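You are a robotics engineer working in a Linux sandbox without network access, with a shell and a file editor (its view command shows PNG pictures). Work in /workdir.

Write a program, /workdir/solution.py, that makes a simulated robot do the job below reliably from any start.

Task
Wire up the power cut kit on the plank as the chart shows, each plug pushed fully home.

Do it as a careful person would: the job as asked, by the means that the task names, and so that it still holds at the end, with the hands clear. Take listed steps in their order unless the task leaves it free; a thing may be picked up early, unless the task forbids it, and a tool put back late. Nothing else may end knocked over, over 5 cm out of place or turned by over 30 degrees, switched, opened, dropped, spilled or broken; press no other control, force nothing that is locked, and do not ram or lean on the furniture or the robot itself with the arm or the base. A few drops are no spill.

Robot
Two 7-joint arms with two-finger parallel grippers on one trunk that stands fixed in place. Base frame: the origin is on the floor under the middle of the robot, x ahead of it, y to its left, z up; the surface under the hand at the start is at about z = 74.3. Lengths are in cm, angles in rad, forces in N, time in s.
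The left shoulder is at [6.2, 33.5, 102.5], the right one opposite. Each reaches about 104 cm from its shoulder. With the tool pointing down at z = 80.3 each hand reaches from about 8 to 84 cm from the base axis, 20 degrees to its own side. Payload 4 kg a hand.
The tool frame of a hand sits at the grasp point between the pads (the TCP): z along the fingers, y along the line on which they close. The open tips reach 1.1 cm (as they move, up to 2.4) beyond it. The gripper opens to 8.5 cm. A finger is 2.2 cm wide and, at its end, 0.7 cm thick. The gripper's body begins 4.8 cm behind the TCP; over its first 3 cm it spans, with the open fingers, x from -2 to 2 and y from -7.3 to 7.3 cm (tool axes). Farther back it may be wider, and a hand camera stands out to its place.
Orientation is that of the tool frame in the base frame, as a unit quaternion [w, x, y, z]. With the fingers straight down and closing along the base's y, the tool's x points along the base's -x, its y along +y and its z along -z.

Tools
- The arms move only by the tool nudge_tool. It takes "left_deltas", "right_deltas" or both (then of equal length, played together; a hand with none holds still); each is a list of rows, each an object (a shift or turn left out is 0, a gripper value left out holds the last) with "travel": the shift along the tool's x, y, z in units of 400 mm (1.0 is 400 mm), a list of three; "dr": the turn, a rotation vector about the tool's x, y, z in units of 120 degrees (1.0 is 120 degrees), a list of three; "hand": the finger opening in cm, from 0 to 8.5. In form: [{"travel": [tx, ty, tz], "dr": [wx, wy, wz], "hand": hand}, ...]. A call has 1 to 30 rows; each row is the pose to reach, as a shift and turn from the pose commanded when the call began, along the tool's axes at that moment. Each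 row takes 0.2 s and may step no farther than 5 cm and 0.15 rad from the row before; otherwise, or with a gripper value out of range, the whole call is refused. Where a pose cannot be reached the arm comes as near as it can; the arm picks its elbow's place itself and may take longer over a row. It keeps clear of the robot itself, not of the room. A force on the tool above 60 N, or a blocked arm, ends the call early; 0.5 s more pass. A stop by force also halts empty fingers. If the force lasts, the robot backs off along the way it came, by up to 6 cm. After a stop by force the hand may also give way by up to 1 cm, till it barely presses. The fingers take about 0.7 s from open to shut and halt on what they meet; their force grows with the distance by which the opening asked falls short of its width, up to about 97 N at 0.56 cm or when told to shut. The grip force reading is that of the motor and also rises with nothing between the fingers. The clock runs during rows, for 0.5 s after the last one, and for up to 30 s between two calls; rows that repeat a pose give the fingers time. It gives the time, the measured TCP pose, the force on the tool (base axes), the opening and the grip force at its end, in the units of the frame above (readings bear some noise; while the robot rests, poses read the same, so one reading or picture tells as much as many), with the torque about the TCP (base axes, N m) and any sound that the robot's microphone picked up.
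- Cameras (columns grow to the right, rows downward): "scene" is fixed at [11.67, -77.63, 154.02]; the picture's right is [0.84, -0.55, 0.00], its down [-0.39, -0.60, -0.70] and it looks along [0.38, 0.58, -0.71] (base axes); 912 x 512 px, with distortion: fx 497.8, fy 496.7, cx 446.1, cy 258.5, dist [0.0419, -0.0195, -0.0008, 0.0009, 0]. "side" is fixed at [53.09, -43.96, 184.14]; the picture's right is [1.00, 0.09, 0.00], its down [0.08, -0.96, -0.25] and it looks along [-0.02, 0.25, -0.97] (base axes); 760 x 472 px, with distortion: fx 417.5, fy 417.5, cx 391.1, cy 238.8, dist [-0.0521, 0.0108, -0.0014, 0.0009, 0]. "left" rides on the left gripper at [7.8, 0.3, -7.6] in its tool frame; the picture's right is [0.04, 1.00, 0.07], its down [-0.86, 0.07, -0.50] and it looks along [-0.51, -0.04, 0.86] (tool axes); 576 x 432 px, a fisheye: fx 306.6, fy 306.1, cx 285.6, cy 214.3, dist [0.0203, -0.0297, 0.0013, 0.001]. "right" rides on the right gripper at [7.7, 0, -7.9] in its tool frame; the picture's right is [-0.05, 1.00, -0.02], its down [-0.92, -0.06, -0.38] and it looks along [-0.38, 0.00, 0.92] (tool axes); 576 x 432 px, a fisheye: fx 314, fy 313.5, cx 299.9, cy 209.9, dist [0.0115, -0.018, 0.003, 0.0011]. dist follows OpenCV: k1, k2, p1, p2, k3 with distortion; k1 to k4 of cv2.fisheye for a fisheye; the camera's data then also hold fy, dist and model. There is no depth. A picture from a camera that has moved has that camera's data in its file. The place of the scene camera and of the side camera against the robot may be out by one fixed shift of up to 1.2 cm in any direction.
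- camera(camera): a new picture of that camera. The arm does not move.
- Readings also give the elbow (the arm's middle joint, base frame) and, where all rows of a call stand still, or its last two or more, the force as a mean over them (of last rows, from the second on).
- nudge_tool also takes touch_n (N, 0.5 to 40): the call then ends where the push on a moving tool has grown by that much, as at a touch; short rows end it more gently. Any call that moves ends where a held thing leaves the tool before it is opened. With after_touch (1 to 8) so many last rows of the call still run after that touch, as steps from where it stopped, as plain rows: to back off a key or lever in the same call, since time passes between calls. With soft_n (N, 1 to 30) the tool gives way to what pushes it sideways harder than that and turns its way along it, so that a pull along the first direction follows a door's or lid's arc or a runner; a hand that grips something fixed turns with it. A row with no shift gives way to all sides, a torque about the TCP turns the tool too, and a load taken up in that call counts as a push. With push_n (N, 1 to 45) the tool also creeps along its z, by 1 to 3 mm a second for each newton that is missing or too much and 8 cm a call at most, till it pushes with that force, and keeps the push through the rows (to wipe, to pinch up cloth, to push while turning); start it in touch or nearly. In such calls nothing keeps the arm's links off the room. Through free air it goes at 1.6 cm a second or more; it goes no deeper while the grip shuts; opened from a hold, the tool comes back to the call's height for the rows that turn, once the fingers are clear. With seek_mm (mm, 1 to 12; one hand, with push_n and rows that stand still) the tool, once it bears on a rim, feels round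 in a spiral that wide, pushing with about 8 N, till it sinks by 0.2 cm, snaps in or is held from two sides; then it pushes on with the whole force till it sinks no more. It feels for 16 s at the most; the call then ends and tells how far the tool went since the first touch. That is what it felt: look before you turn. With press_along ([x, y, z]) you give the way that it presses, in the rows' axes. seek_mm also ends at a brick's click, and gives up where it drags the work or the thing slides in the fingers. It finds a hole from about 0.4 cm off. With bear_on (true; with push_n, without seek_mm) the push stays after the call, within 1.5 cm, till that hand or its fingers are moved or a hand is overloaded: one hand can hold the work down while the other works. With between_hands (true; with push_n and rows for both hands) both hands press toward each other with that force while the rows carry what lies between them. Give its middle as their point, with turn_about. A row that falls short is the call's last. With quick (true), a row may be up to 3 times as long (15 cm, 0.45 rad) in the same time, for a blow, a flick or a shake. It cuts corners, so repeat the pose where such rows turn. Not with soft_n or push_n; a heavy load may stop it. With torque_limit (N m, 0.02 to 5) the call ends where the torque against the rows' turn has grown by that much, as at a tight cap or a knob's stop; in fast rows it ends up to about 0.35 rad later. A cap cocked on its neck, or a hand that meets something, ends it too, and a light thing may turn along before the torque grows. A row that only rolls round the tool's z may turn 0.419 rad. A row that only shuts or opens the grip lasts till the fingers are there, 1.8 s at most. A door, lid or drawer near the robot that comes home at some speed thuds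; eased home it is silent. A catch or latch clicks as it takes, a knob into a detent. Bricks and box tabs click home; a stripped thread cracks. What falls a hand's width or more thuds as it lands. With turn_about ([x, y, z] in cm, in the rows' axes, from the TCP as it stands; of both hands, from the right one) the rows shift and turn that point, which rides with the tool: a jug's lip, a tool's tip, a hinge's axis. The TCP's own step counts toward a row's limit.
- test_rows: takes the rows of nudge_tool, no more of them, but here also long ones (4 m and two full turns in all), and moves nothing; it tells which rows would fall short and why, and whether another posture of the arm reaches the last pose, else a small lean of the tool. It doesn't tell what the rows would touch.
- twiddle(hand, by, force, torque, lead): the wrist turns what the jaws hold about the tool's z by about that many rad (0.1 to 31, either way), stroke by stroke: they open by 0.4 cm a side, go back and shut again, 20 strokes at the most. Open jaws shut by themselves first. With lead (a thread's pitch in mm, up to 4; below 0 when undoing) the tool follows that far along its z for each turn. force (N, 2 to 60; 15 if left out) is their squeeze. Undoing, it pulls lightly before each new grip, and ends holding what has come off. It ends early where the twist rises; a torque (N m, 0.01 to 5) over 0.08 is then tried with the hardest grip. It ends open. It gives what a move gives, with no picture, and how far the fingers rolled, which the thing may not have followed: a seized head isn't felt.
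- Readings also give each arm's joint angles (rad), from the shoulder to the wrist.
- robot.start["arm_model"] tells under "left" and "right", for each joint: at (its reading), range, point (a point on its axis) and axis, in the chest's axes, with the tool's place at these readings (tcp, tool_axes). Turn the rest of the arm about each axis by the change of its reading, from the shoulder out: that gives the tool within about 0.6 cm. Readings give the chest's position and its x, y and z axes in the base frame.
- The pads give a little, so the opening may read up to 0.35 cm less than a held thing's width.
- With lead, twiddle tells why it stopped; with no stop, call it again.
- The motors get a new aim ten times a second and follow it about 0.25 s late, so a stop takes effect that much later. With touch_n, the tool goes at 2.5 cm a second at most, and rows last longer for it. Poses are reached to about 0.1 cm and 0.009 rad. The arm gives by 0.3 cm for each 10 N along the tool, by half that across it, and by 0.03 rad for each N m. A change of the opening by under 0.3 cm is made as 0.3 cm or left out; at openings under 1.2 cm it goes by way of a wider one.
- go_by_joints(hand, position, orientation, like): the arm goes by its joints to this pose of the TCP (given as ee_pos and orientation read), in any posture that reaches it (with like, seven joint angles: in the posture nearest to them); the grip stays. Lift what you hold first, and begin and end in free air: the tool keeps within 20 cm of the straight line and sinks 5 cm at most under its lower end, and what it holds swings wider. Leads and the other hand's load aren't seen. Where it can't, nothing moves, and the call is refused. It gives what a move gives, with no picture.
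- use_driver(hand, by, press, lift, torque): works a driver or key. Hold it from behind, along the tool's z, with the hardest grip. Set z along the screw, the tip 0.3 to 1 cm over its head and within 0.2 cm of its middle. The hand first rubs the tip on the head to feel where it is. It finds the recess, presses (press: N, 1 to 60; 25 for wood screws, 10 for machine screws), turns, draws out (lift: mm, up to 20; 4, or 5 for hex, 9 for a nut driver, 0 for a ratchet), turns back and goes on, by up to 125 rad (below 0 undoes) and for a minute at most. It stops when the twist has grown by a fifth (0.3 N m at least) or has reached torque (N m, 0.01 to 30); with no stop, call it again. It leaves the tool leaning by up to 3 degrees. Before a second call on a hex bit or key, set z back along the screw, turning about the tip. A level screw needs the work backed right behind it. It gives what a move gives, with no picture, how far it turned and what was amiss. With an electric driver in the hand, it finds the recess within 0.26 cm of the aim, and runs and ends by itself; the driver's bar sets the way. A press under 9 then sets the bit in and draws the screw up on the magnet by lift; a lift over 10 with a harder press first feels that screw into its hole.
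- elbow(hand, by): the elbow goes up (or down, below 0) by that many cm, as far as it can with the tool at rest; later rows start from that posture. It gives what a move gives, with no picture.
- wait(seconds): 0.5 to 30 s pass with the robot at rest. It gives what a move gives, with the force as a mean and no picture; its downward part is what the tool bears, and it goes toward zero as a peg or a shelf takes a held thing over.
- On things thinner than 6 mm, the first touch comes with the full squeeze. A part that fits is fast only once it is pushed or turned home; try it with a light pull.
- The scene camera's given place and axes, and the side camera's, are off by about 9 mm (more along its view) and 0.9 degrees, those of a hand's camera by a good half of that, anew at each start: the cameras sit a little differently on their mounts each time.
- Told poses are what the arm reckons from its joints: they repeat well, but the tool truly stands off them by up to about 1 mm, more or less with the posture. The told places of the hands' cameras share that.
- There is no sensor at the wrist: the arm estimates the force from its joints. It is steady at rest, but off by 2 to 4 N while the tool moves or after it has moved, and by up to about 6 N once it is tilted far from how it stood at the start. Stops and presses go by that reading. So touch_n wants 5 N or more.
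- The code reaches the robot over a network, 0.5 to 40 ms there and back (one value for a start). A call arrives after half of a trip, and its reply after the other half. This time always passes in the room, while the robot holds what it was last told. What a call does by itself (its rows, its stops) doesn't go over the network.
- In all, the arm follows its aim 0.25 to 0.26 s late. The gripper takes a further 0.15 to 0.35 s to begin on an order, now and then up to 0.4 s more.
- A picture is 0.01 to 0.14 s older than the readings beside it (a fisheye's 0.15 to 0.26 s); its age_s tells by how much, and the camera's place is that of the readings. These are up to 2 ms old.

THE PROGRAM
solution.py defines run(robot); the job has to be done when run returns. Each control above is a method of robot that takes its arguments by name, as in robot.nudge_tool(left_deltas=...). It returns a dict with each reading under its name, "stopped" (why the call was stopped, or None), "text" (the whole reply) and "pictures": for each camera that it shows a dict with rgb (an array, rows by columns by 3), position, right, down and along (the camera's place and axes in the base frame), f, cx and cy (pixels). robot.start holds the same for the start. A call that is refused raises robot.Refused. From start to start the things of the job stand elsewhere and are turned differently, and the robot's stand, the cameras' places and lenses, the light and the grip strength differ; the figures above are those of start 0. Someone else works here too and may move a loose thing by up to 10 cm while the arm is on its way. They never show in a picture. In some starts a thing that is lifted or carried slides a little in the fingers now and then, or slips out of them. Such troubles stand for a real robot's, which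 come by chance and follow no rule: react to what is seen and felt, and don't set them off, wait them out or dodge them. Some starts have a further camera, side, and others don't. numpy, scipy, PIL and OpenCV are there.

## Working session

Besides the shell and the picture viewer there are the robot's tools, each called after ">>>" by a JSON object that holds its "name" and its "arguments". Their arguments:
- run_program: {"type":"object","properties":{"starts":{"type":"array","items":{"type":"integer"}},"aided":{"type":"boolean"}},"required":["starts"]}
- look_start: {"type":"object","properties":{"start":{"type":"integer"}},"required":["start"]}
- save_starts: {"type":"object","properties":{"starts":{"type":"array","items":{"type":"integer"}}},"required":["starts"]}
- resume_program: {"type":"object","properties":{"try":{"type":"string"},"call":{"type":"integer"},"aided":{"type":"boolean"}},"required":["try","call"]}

Start 0 reads:
clock: 0.0
left_ee_pos: [53.84, 7.31, 107.23]
left_orientation: [0.0, 0.0, 1.0, 0.0]
left_force: [-0.2, 0.0, -0.1]
left_ft_torque: [0.02, -0.02, 0.01]
left_opening: 8.53
left_finger_force: 0.1
left_joint angles: [0.302, 0.607, -0.407, 0.974, 0.227, 1.597, 2.506]
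left_elbow: [28.92, 26.48, 137.2]
right_ee_pos: [38.89, -24.67, 111.71]
right_orientation: [0.001, 0.0, 1.0, -0.001]
right_force: [-0.1, -0.1, 0.0]
right_ft_torque: [0.0, -0.06, -0.01]
right_opening: 8.53
right_finger_force: 0.0
right_joint angles: [2.14, -0.391, 1.438, 1.599, 0.389, 1.595, 2.44]
right_elbow: [15.2, -45.4, 141.61]
chest position: [-0.02, 0.01, 102.47]
chest axes: [[1.0, 0.0, 0.0], [0.0, 1.0, 0.0], [0.0, 0.0, 1.0]]
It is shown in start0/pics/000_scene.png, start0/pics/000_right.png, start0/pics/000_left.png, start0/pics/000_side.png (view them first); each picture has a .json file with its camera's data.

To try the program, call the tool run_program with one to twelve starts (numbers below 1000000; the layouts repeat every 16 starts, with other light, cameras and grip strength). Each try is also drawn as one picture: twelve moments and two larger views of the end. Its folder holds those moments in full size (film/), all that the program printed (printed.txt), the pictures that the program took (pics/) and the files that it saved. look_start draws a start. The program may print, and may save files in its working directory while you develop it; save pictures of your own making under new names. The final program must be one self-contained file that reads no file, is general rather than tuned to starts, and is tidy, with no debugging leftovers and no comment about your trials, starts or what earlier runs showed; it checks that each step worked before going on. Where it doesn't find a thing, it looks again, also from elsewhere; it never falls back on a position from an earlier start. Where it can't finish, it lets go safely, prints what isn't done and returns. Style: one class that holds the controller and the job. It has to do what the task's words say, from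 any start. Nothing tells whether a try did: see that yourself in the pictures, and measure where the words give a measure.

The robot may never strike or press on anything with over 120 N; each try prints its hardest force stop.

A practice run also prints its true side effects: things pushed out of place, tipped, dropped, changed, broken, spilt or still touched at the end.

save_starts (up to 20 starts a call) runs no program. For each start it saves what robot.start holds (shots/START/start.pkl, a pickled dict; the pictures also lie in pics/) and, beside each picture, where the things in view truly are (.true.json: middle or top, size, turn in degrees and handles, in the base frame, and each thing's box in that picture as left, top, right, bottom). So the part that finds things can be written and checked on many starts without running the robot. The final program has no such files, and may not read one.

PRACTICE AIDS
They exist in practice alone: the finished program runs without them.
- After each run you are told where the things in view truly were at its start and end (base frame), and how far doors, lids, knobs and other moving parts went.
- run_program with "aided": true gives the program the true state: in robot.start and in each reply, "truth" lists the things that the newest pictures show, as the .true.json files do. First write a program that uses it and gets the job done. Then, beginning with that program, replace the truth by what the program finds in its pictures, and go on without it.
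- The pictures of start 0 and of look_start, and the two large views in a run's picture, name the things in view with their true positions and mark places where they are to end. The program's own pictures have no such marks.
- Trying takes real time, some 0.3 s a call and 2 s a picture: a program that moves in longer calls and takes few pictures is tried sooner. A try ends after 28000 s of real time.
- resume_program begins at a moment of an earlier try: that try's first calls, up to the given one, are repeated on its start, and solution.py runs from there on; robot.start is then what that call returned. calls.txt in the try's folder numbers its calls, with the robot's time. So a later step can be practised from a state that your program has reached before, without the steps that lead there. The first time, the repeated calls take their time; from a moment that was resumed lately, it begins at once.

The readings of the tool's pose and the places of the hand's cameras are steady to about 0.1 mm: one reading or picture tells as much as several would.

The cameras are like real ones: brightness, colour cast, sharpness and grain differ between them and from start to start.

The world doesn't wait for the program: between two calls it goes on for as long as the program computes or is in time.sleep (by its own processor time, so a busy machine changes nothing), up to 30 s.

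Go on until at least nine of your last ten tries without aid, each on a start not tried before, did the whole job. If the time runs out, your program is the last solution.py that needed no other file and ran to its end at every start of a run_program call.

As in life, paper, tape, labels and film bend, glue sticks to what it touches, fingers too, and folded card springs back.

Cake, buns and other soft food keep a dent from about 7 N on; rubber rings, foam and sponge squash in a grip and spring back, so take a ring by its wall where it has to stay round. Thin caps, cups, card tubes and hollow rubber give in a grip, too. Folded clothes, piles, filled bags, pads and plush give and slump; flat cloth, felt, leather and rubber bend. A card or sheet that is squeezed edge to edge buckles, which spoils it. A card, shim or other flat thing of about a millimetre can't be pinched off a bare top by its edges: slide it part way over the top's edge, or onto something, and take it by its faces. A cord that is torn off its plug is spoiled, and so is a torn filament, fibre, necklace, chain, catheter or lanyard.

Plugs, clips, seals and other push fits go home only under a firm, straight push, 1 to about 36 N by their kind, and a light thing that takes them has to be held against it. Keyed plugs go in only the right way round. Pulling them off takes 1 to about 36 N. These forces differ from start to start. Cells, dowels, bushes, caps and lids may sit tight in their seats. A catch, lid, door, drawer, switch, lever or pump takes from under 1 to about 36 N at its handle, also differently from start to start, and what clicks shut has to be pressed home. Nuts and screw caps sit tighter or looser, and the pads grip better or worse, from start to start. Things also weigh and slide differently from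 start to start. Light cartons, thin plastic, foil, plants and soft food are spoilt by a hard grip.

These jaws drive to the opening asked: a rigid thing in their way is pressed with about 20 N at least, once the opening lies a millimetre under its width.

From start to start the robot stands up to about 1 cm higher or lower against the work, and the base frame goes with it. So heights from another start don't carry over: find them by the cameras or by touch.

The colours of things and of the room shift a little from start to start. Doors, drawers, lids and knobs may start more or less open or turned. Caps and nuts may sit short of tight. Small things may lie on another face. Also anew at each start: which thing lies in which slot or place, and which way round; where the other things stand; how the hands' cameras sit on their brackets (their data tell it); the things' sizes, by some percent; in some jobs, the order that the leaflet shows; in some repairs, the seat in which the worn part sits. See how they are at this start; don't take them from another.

```bash
cd /workdir; ls -laR . | head -50; cat start0/pics/*.json; nproc; free -g; python3 -V
```

```text
.:
total 16
drwxr-xr-x  4 agent agent 4096 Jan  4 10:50 .
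drwxr-xr-x 22 root  root  4096 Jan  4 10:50 ..
drwxr-xr-x  2 agent agent 4096 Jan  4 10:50 pics
drwxr-xr-x  3 agent agent 4096 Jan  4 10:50 start0

./pics:
total 8
drwxr-xr-x 2 agent agent 4096 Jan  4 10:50 .
drwxr-xr-x 4 agent agent 4096 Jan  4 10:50 ..

./start0:
total 12
drwxr-xr-x 3 agent agent 4096 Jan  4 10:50 .
drwxr-xr-x 4 agent agent 4096 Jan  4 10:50 ..
drwxr-xr-x 2 agent agent 4096 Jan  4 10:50 pics

./start0/pics:
total 1768
drwxr-xr-x 2 agent agent   4096 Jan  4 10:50 .
drwxr-xr-x 3 agent agent   4096 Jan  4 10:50 ..
-rw-r--r-- 1 agent agent    272 Jan  1  1970 000_left.json
-rw-r--r-- 1 agent agent 347310 Jan  1  1970 000_left.png
-rw-r--r-- 1 agent agent    268 Jan  1  1970 000_right.json
-rw-r--r-- 1 agent agent 342639 Jan  1  1970 000_right.png
-rw-r--r-- 1 agent agent    276 Jan  1  1970 000_scene.json
-rw-r--r-- 1 agent agent 612979 Jan  1  1970 000_scene.png
-rw-r--r-- 1 agent agent    273 Jan  1  1970 000_side.json
-rw-r--r-- 1 agent agent 478133 Jan  1  1970 000_side.png
{"position": [46.03, 7.58, 114.98], "right": [-0.0417, 0.9965, -0.0719], "down": [0.8601, 0.0724, 0.5049], "along": [0.5084, -0.0408, -0.8601], "f": 306.6, "cx": 285.6, "cy": 214.3, "fy": 306.1, "dist": [0.0203, -0.0297, 0.0013, 0.001], "model": "fisheye", "age_s": 0.185}{"position": [31.29, -24.6, 119.6], "right": [0.0492, 0.9985, 0.0214], "down": [0.921, -0.0536, 0.3859], "along": [0.3865, 0.0007, -0.9223], "f": 314.0, "cx": 299.9, "cy": 209.9, "fy": 313.5, "dist": [0.0115, -0.018, 0.003, 0.0011], "model": "fisheye", "age_s": 0.244}{"position": [11.67, -77.63, 154.02], "right": [0.8355, -0.5494, 0.0], "down": [-0.3928, -0.5974, -0.6992], "along": [0.3842, 0.5842, -0.7149], "f": 497.8, "cx": 446.1, "cy": 258.5, "fy": 496.7, "dist": [0.0419, -0.0195, -0.0008, 0.0009, 0], "model": "radial",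 "age_s": 0.026}{"position": [53.09, -43.96, 184.14], "right": [0.9961, 0.0877, 0.0], "down": [0.0849, -0.9648, -0.249], "along": [-0.0218, 0.2481, -0.9685], "f": 417.5, "cx": 391.1, "cy": 238.8, "fy": 417.5, "dist": [-0.0521, 0.0108, -0.0014, 0.0009, 0], "model": "radial", "age_s": 0.04}2
               total        used        free      shared  buff/cache   available
Mem:               3           0           3           0           0           3
Swap:              0           0           0
Python 3.13.15
```

View /workdir/start0/pics/000_scene.png

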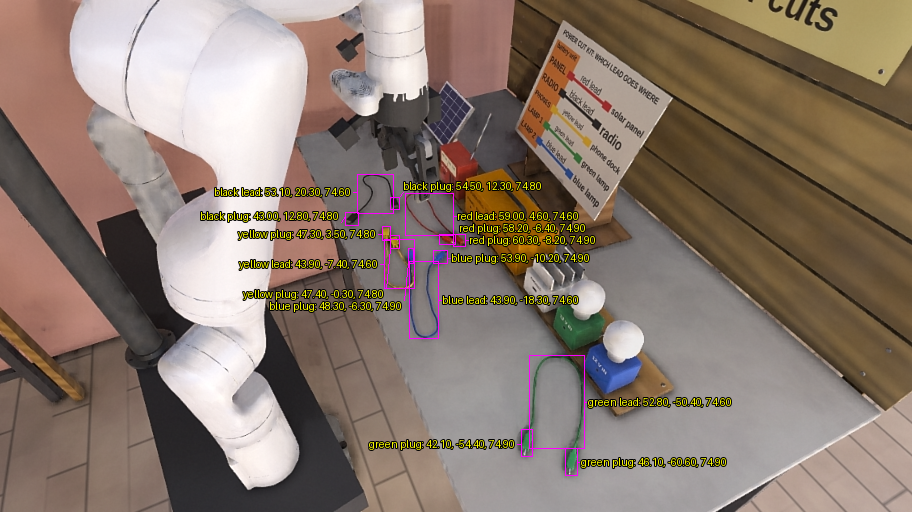

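View /workdir/start0/pics/000_right.png

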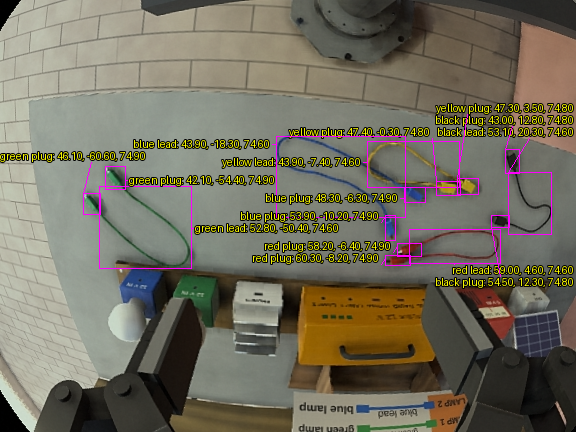

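View /workdir/start0/pics/000_left.png

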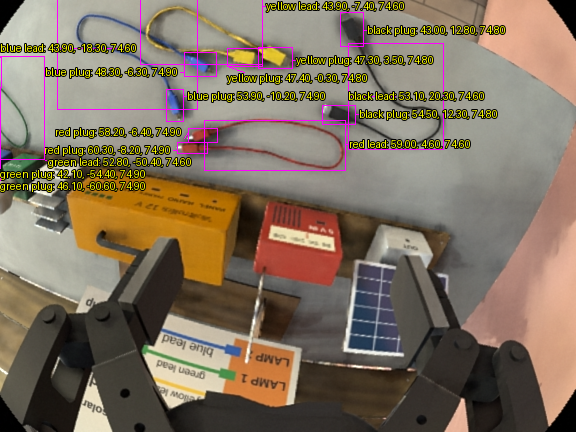

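View /workdir/start0/pics/000_side.png

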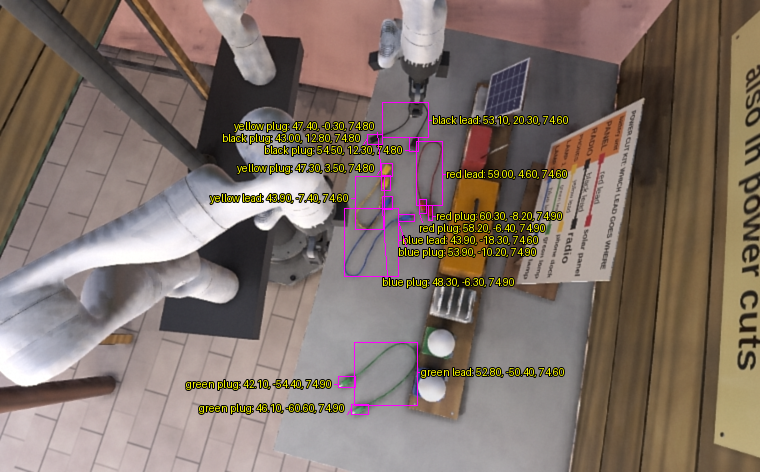

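>>> {"name": "save_starts", "arguments": {"starts": [0,1,2,3,4,5,6,7,8,9,10,11,12,13,14,15]}}

```text
shots/0: start.pkl, pics/000_scene.true.json, pics/000_right.true.json, pics/000_left.true.json, pics/000_side.true.json
shots/1: start.pkl, pics/000_scene.true.json, pics/000_right.true.json, pics/000_left.true.json, pics/000_side.true.json
shots/2: start.pkl, pics/000_scene.true.json, pics/000_right.true.json, pics/000_left.true.json, pics/000_side.true.json
shots/3: start.pkl, pics/000_scene.true.json, pics/000_right.true.json, pics/000_left.true.json, pics/000_side.true.json
shots/4: start.pkl, pics/000_scene.true.json, pics/000_right.true.json, pics/000_left.true.json, pics/000_side.true.json
shots/5: start.pkl, pics/000_scene.true.json, pics/000_right.true.json, pics/000_left.true.json, pics/000_side.true.json
shots/6: start.pkl, pics/000_scene.true.json, pics/000_right.true.json, pics/000_left.true.json, pics/000_side.true.json
shots/7: start.pkl, pics/000_scene.true.json, pics/000_right.true.json, pics/000_left.true.json, pics/000_side.true.json
shots/8: start.pkl, pics/000_scene.true.json, pics/000_right.true.json, pics/000_left.true.json, pics/000_side.true.json
shots/9: start.pkl, pics/000_scene.true.json, pics/000_right.true.json, pics/000_left.true.json, pics/000_side.true.json
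shots/10: start.pkl, pics/000_scene.true.json, pics/000_right.true.json, pics/000_left.true.json, pics/000_side.true.json
shots/11: start.pkl, pics/000_scene.true.json, pics/000_right.true.json, pics/000_left.true.json, pics/000_side.true.json
shots/12: start.pkl, pics/000_scene.true.json, pics/000_right.true.json, pics/000_left.true.json, pics/000_side.true.json
shots/13: start.pkl, pics/000_scene.true.json, pics/000_right.true.json, pics/000_left.true.json, pics/000_side.true.json
shots/14: start.pkl, pics/000_scene.true.json, pics/000_right.true.json, pics/000_left.true.json, pics/000_side.true.json
shots/15: start.pkl, pics/000_scene.true.json, pics/000_right.true.json, pics/000_left.true.json, pics/000_side.true.json
```

```bash
cd /workdir; ls -R shots | head -40; cat shots/0/pics/*scene.true.json
```

```text
shots:
0
1
10
11
12
13
14
15
2
3
4
5
6
7
8
9

shots/0:
pics
start.pkl

shots/0/pics:
000_left.json
000_left.png
000_left.true.json
000_right.json
000_right.png
000_right.true.json
000_scene.json
000_scene.png
000_scene.true.json
000_side.json
000_side.png
000_side.true.json

shots/1:
pics
start.pkl

{"time_s": 0.0, "things": [{"name": "red lead", "centre": [59.0, 4.6, 74.6], "corners": [[60.2, -6.2, 74.9], [62.1, 12.5, 74.5], [58.4, 12.8, 74.5], [57.5, -4.5, 74.9]], "top_z": 74.9, "box": [405, 193, 453, 235]}, {"name": "red plug", "centre": [58.2, -6.4, 74.9], "size": [1.2, 1.2, 4.5], "yaw": -161.0, "tilt": 90, "foot_top_z": [74.3, 75.5], "box": [439, 234, 455, 244]}, {"name": "red plug", "centre": [60.3, -8.2, 74.9], "size": [1.2, 1.2, 4.5], "yaw": -178.0, "tilt": 90, "foot_top_z": [74.3, 75.5], "box": [453, 234, 465, 246]}, {"name": "black lead", "centre": [53.1, 20.3, 74.6], "corners": [[57.7, 23.2, 74.5], [53.7, 26.8, 74.5], [44.7, 13.8, 74.8], [55.1, 14.2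, 74.8]], "top_z": 74.8, "box": [357, 174, 393, 213]}, {"name": "black plug", "centre": [43.0, 12.8, 74.8], "size": [1.7, 1.0, 4.4], "yaw": 119.0, "tilt": 90, "foot_top_z": [74.3, 75.3], "box": [345, 212, 358, 225]}, {"name": "black plug", "centre": [54.5, 12.3, 74.8], "size": [1.7, 1.0, 4.4], "yaw": 163.0, "tilt": 90, "foot_top_z": [74.3, 75.3], "box": [390, 197, 399, 209]}, {"name": "yellow lead", "centre": [43.9, -7.4, 74.6], "corners": [[46.4, 1.7, 74.8], [46.4, 1.7, 74.8], [40.3, -11.8, 74.7], [43.8, -14.0, 74.8]], "top_z": 74.9, "box": [384, 239, 414, 288]}, {"name": "yellow plug", "centre": [47.3, 3.5, 74.8], "size": [1.7, 1.0, 4.4], "yaw": -25.0, "tilt": 90, "foot_top_z": [74.3, 75.3], "box": [382, 226, 390, 240]}, {"name": "yellow plug", "centre": [47.4, -0.3, 74.8], "size": [1.7, 1.0, 4.4], "yaw": -13.0, "tilt": 90, "foot_top_z": [74.3, 75.3], "box": [390, 235, 399, 248]}, {"name": "green lead", "centre": [52.8, -50.4, 74.6], "corners": [[59.2, -47.6, 74.5], [55.8, -43.7, 74.5], [43.8, -53.2, 74.9], [47.8, -59.5, 74.9]], "top_z": 75.0, "box": [529, 355, 584, 448]}, {"name": "green plug", "centre": [42.1, -54.4, 74.9], "size": [1.2, 1.2, 4.5], "yaw": 125.0, "tilt": 90, "foot_top_z": [74.3, 75.5], "box": [521, 429, 532, 456]}, {"name": "green plug", "centre": [46.1, -60.6, 74.9], "size": [1.2, 1.2, 4.5], "yaw": 123.0, "tilt": 90, "foot_top_z": [74.3, 75.5], "box": [565, 448, 577, 475]}, {"name": "blue lead", "centre": [43.9, -18.3, 74.6], "corners": [[51.9, -10.8, 74.9], [47.3, -8.0, 74.9], [38.6, -25.9, 74.5], [41.4, -27.3, 74.5]], "top_z": 75.0, "box": [409, 261, 438, 338]}, {"name": "blue plug", "centre": [48.3, -6.3, 74.9], "size": [1.2, 1.2, 4.5], "yaw": -31.0, "tilt": 90, "foot_top_z": [74.3, 75.5], "box": [408, 248, 413, 263]}, {"name": "blue plug", "centre":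 [53.9, -10.2, 74.9], "size": [1.2, 1.2, 4.5], "yaw": -73.0, "tilt": 90, "foot_top_z": [74.3, 75.5], "box": [433, 250, 447, 263]}]}
```

```bash
cd /workdir; cat > montage.py <<'E'
import sys, cv2, numpy as np
def montage(files, out, cols, scale=1.0):
    ims=[cv2.imread(f) if isinstance(f,str) else f for f in files]
    h=max(i.shape[0] for i in ims); w=max(i.shape[1] for i in ims)
    rows=(len(ims)+cols-1)//cols
    M=np.zeros((rows*h,cols*w,3),np.uint8)
    for k,i in enumerate(ims):
        M[k//cols*h:k//cols*h+i.shape[0],k%cols*w:k%cols*w+i.shape[1]]=i
    if scale!=1: M=cv2.resize(M,None,fx=scale,fy=scale,interpolation=cv2.INTER_AREA if scale<1 else cv2.INTER_CUBIC)
    cv2.imwrite(out,M)
if __name__=='__main__':
    montage(sys.argv[4:],sys.argv[1],int(sys.argv[2]),float(sys.argv[3]))
E
mkdir -p v
python3 montage.py v/a.png 2 1 shots/{0,1,2,3,4,5}/pics/000_scene.png
python3 montage.py v/b.png 2 1 shots/{6,7,8,9,10,11}/pics/000_scene.png
python3 montage.py v/c.png 2 1 shots/{12,13,14,15}/pics/000_scene.png
python3 - <<'E'
import pickle
s=pickle.load(open('shots/0/start.pkl','rb'))
for k,v in s.items():
    if k=='pictures':
        for c,p in v.items(): print(c,{a:(b if a!='rgb' else b.shape) for a,b in p.items()})
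    else: print(k,v)
E
pip list 2>/dev/null
```

```text
stopped None
text clock: 0.0
left_ee_pos: [53.84, 7.31, 107.23]
left_orientation: [0.0, 0.0, 1.0, 0.0]
left_force: [-0.2, 0.0, -0.1]
left_ft_torque: [0.02, -0.02, 0.01]
left_opening: 8.53
left_finger_force: 0.1
left_joint angles: [0.302, 0.607, -0.407, 0.974, 0.227, 1.597, 2.506]
left_elbow: [28.92, 26.48, 137.2]
right_ee_pos: [38.89, -24.67, 111.71]
right_orientation: [0.001, 0.0, 1.0, -0.001]
right_force: [-0.1, -0.1, 0.0]
right_ft_torque: [0.0, -0.06, -0.01]
right_opening: 8.53
right_finger_force: 0.0
right_joint angles: [2.14, -0.391, 1.438, 1.599, 0.389, 1.595, 2.44]
right_elbow: [15.2, -45.4, 141.61]
chest position: [-0.02, 0.01, 102.47]
chest axes: [[1.0, 0.0, 0.0], [0.0, 1.0, 0.0], [0.0, 0.0, 1.0]]
clock 0.0
left_ee_pos [53.84, 7.31, 107.23]
left_orientation [0.0, 0.0, 1.0, 0.0]
left_force [-0.2, 0.0, -0.1]
left_ft_torque [0.02, -0.02, 0.01]
left_opening 8.53
left_finger_force 0.1
left_joint angles [0.302, 0.607, -0.407, 0.974, 0.227, 1.597, 2.506]
left_elbow [28.92, 26.48, 137.2]
right_ee_pos [38.89, -24.67, 111.71]
right_orientation [0.001, 0.0, 1.0, -0.001]
right_force [-0.1, -0.1, 0.0]
right_ft_torque [0.0, -0.06, -0.01]
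right_opening 8.53
right_finger_force 0.0
right_joint angles [2.14, -0.391, 1.438, 1.599, 0.389, 1.595, 2.44]
right_elbow [15.2, -45.4, 141.61]
chest position [-0.02, 0.01, 102.47]
chest axes [[1.0, 0.0, 0.0], [0.0, 1.0, 0.0], [0.0, 0.0, 1.0]]
scene {'position': array([ 11.67, -77.63, 154.02]), 'right': array([ 0.8355, -0.5494,  0.    ]), 'down': array([-0.3928, -0.5974, -0.6992]), 'along': array([ 0.3842,  0.5842, -0.7149]), 'f': 497.8, 'cx': 446.1, 'cy': 258.5, 'fy': 496.7, 'dist': array([ 0.0419, -0.0195, -0.0008,  0.0009,  0.    ]), 'model': 'radial', 'age_s': 0.026, 'rgb': (512, 912, 3)}
right {'position': array([ 31.29, -24.6 , 119.6 ]), 'right': array([0.0492, 0.9985, 0.0214]), 'down': array([ 0.921 , -0.0536,  0.3859]), 'along': array([ 3.865e-01,  7.000e-04, -9.223e-01]), 'f': 314.0, 'cx': 299.9, 'cy': 209.9, 'fy': 313.5, 'dist': array([ 0.0115, -0.018 ,  0.003 ,  0.0011]), 'model': 'fisheye', 'age_s': 0.244, 'rgb': (432, 576, 3)}
left {'position': array([ 46.03,   7.58, 114.98]), 'right': array([-0.0417,  0.9965, -0.0719]), 'down': array([0.8601, 0.0724, 0.5049]), 'along': array([ 0.5084, -0.0408, -0.8601]), 'f': 306.6, 'cx': 285.6, 'cy': 214.3, 'fy': 306.1, 'dist': array([ 0.0203, -0.0297,  0.0013,  0.001 ]), 'model': 'fisheye', 'age_s': 0.185, 'rgb': (432, 576, 3)}
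side {'position': array([ 53.09, -43.96, 184.14]), 'right': array([0.9961, 0.0877, 0.    ]), 'down': array([ 0.0849, -0.9648, -0.249 ]), 'along': array([-0.0218,  0.2481, -0.9685]), 'f': 417.5, 'cx': 391.1, 'cy': 238.8, 'fy': 417.5, 'dist': array([-0.0521,  0.0108, -0.0014,  0.0009,  0.    ]), 'model': 'radial', 'age_s': 0.04, 'rgb': (472, 760, 3)}
arm_model {'left': {'at': [0.30124, 0.60755, -0.40614, 0.97477, 0.22742, 1.59733, 2.50699], 'range': [[-3.05433, 3.05433], [-2.19911, 2.19911], [-3.05433, 3.05433], [0.03491, 2.53073], [-3.05433, 3.05433], [-2.04204, 2.04204], [-3.05433, 3.05433]], 'point': [[6.0, 33.0, -12.84], [6.16, 33.51, 0.0], [17.82, 30.56, 17.27], [28.92, 26.5, 34.69], [45.33, 13.65, 35.39], [53.85, 7.36, 35.68], [53.84, 7.34, 18.93]], 'axis': [[0.0, 0.0, -1.0], [0.2966, 0.955, 0.0], [0.5452, -0.1693, 0.8211], [0.5822, 0.7811, -0.2255], [0.8052, -0.5924, 0.0269], [0.5926, 0.8055, -0.0001], [0.0003, -0.0004, -1.0]], 'slides': [False, False, False, False, False, False, False], 'tcp': [53.84, 7.34, 4.73], 'tool_axes': [[-1.0, -0.0003, -0.0003], [-0.0003, 1.0, -0.0004], [0.0003, -0.0004, -1.0]]}, 'right': {'at': [2.14012, -0.39095, 1.43798, 1.59837, 0.38973, 1.59436, 2.43945], 'range': [[-3.05433, 3.05433], [-2.19911, 2.19911], [-3.05433, 3.05433], [0.03491, 2.53073], [-3.05433, 3.05433], [-2.04204, 2.04204], [-3.05433, 3.05433]], 'point': [[6.0, -33.0, -12.84], [6.45, -32.71, 0.0], [11.31, -39.12, 19.45], [15.25, -45.42, 39.14], [30.76, -31.51, 39.9], [38.83, -24.66, 40.17], [38.86, -24.66, 23.42]], 'axis': [[0.0, 0.0, 1.0], [-0.8423, -0.539, 0.0], [-0.2054, 0.321, -0.9246], [-0.6055, 0.7005, 0.3777], [-0.763, -0.646, -0.0249], [-0.6461, 0.7632, -0.0023], [-0.0025, 0.0009, 1.0]], 'slides': [False, False, False, False, False, False, False], 'tcp': [38.9, -24.67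, 9.22], 'tool_axes': [[-1.0, -0.0004, -0.0025], [-0.0004, 1.0, -0.0009], [0.0025, -0.0009, -1.0]]}}
```

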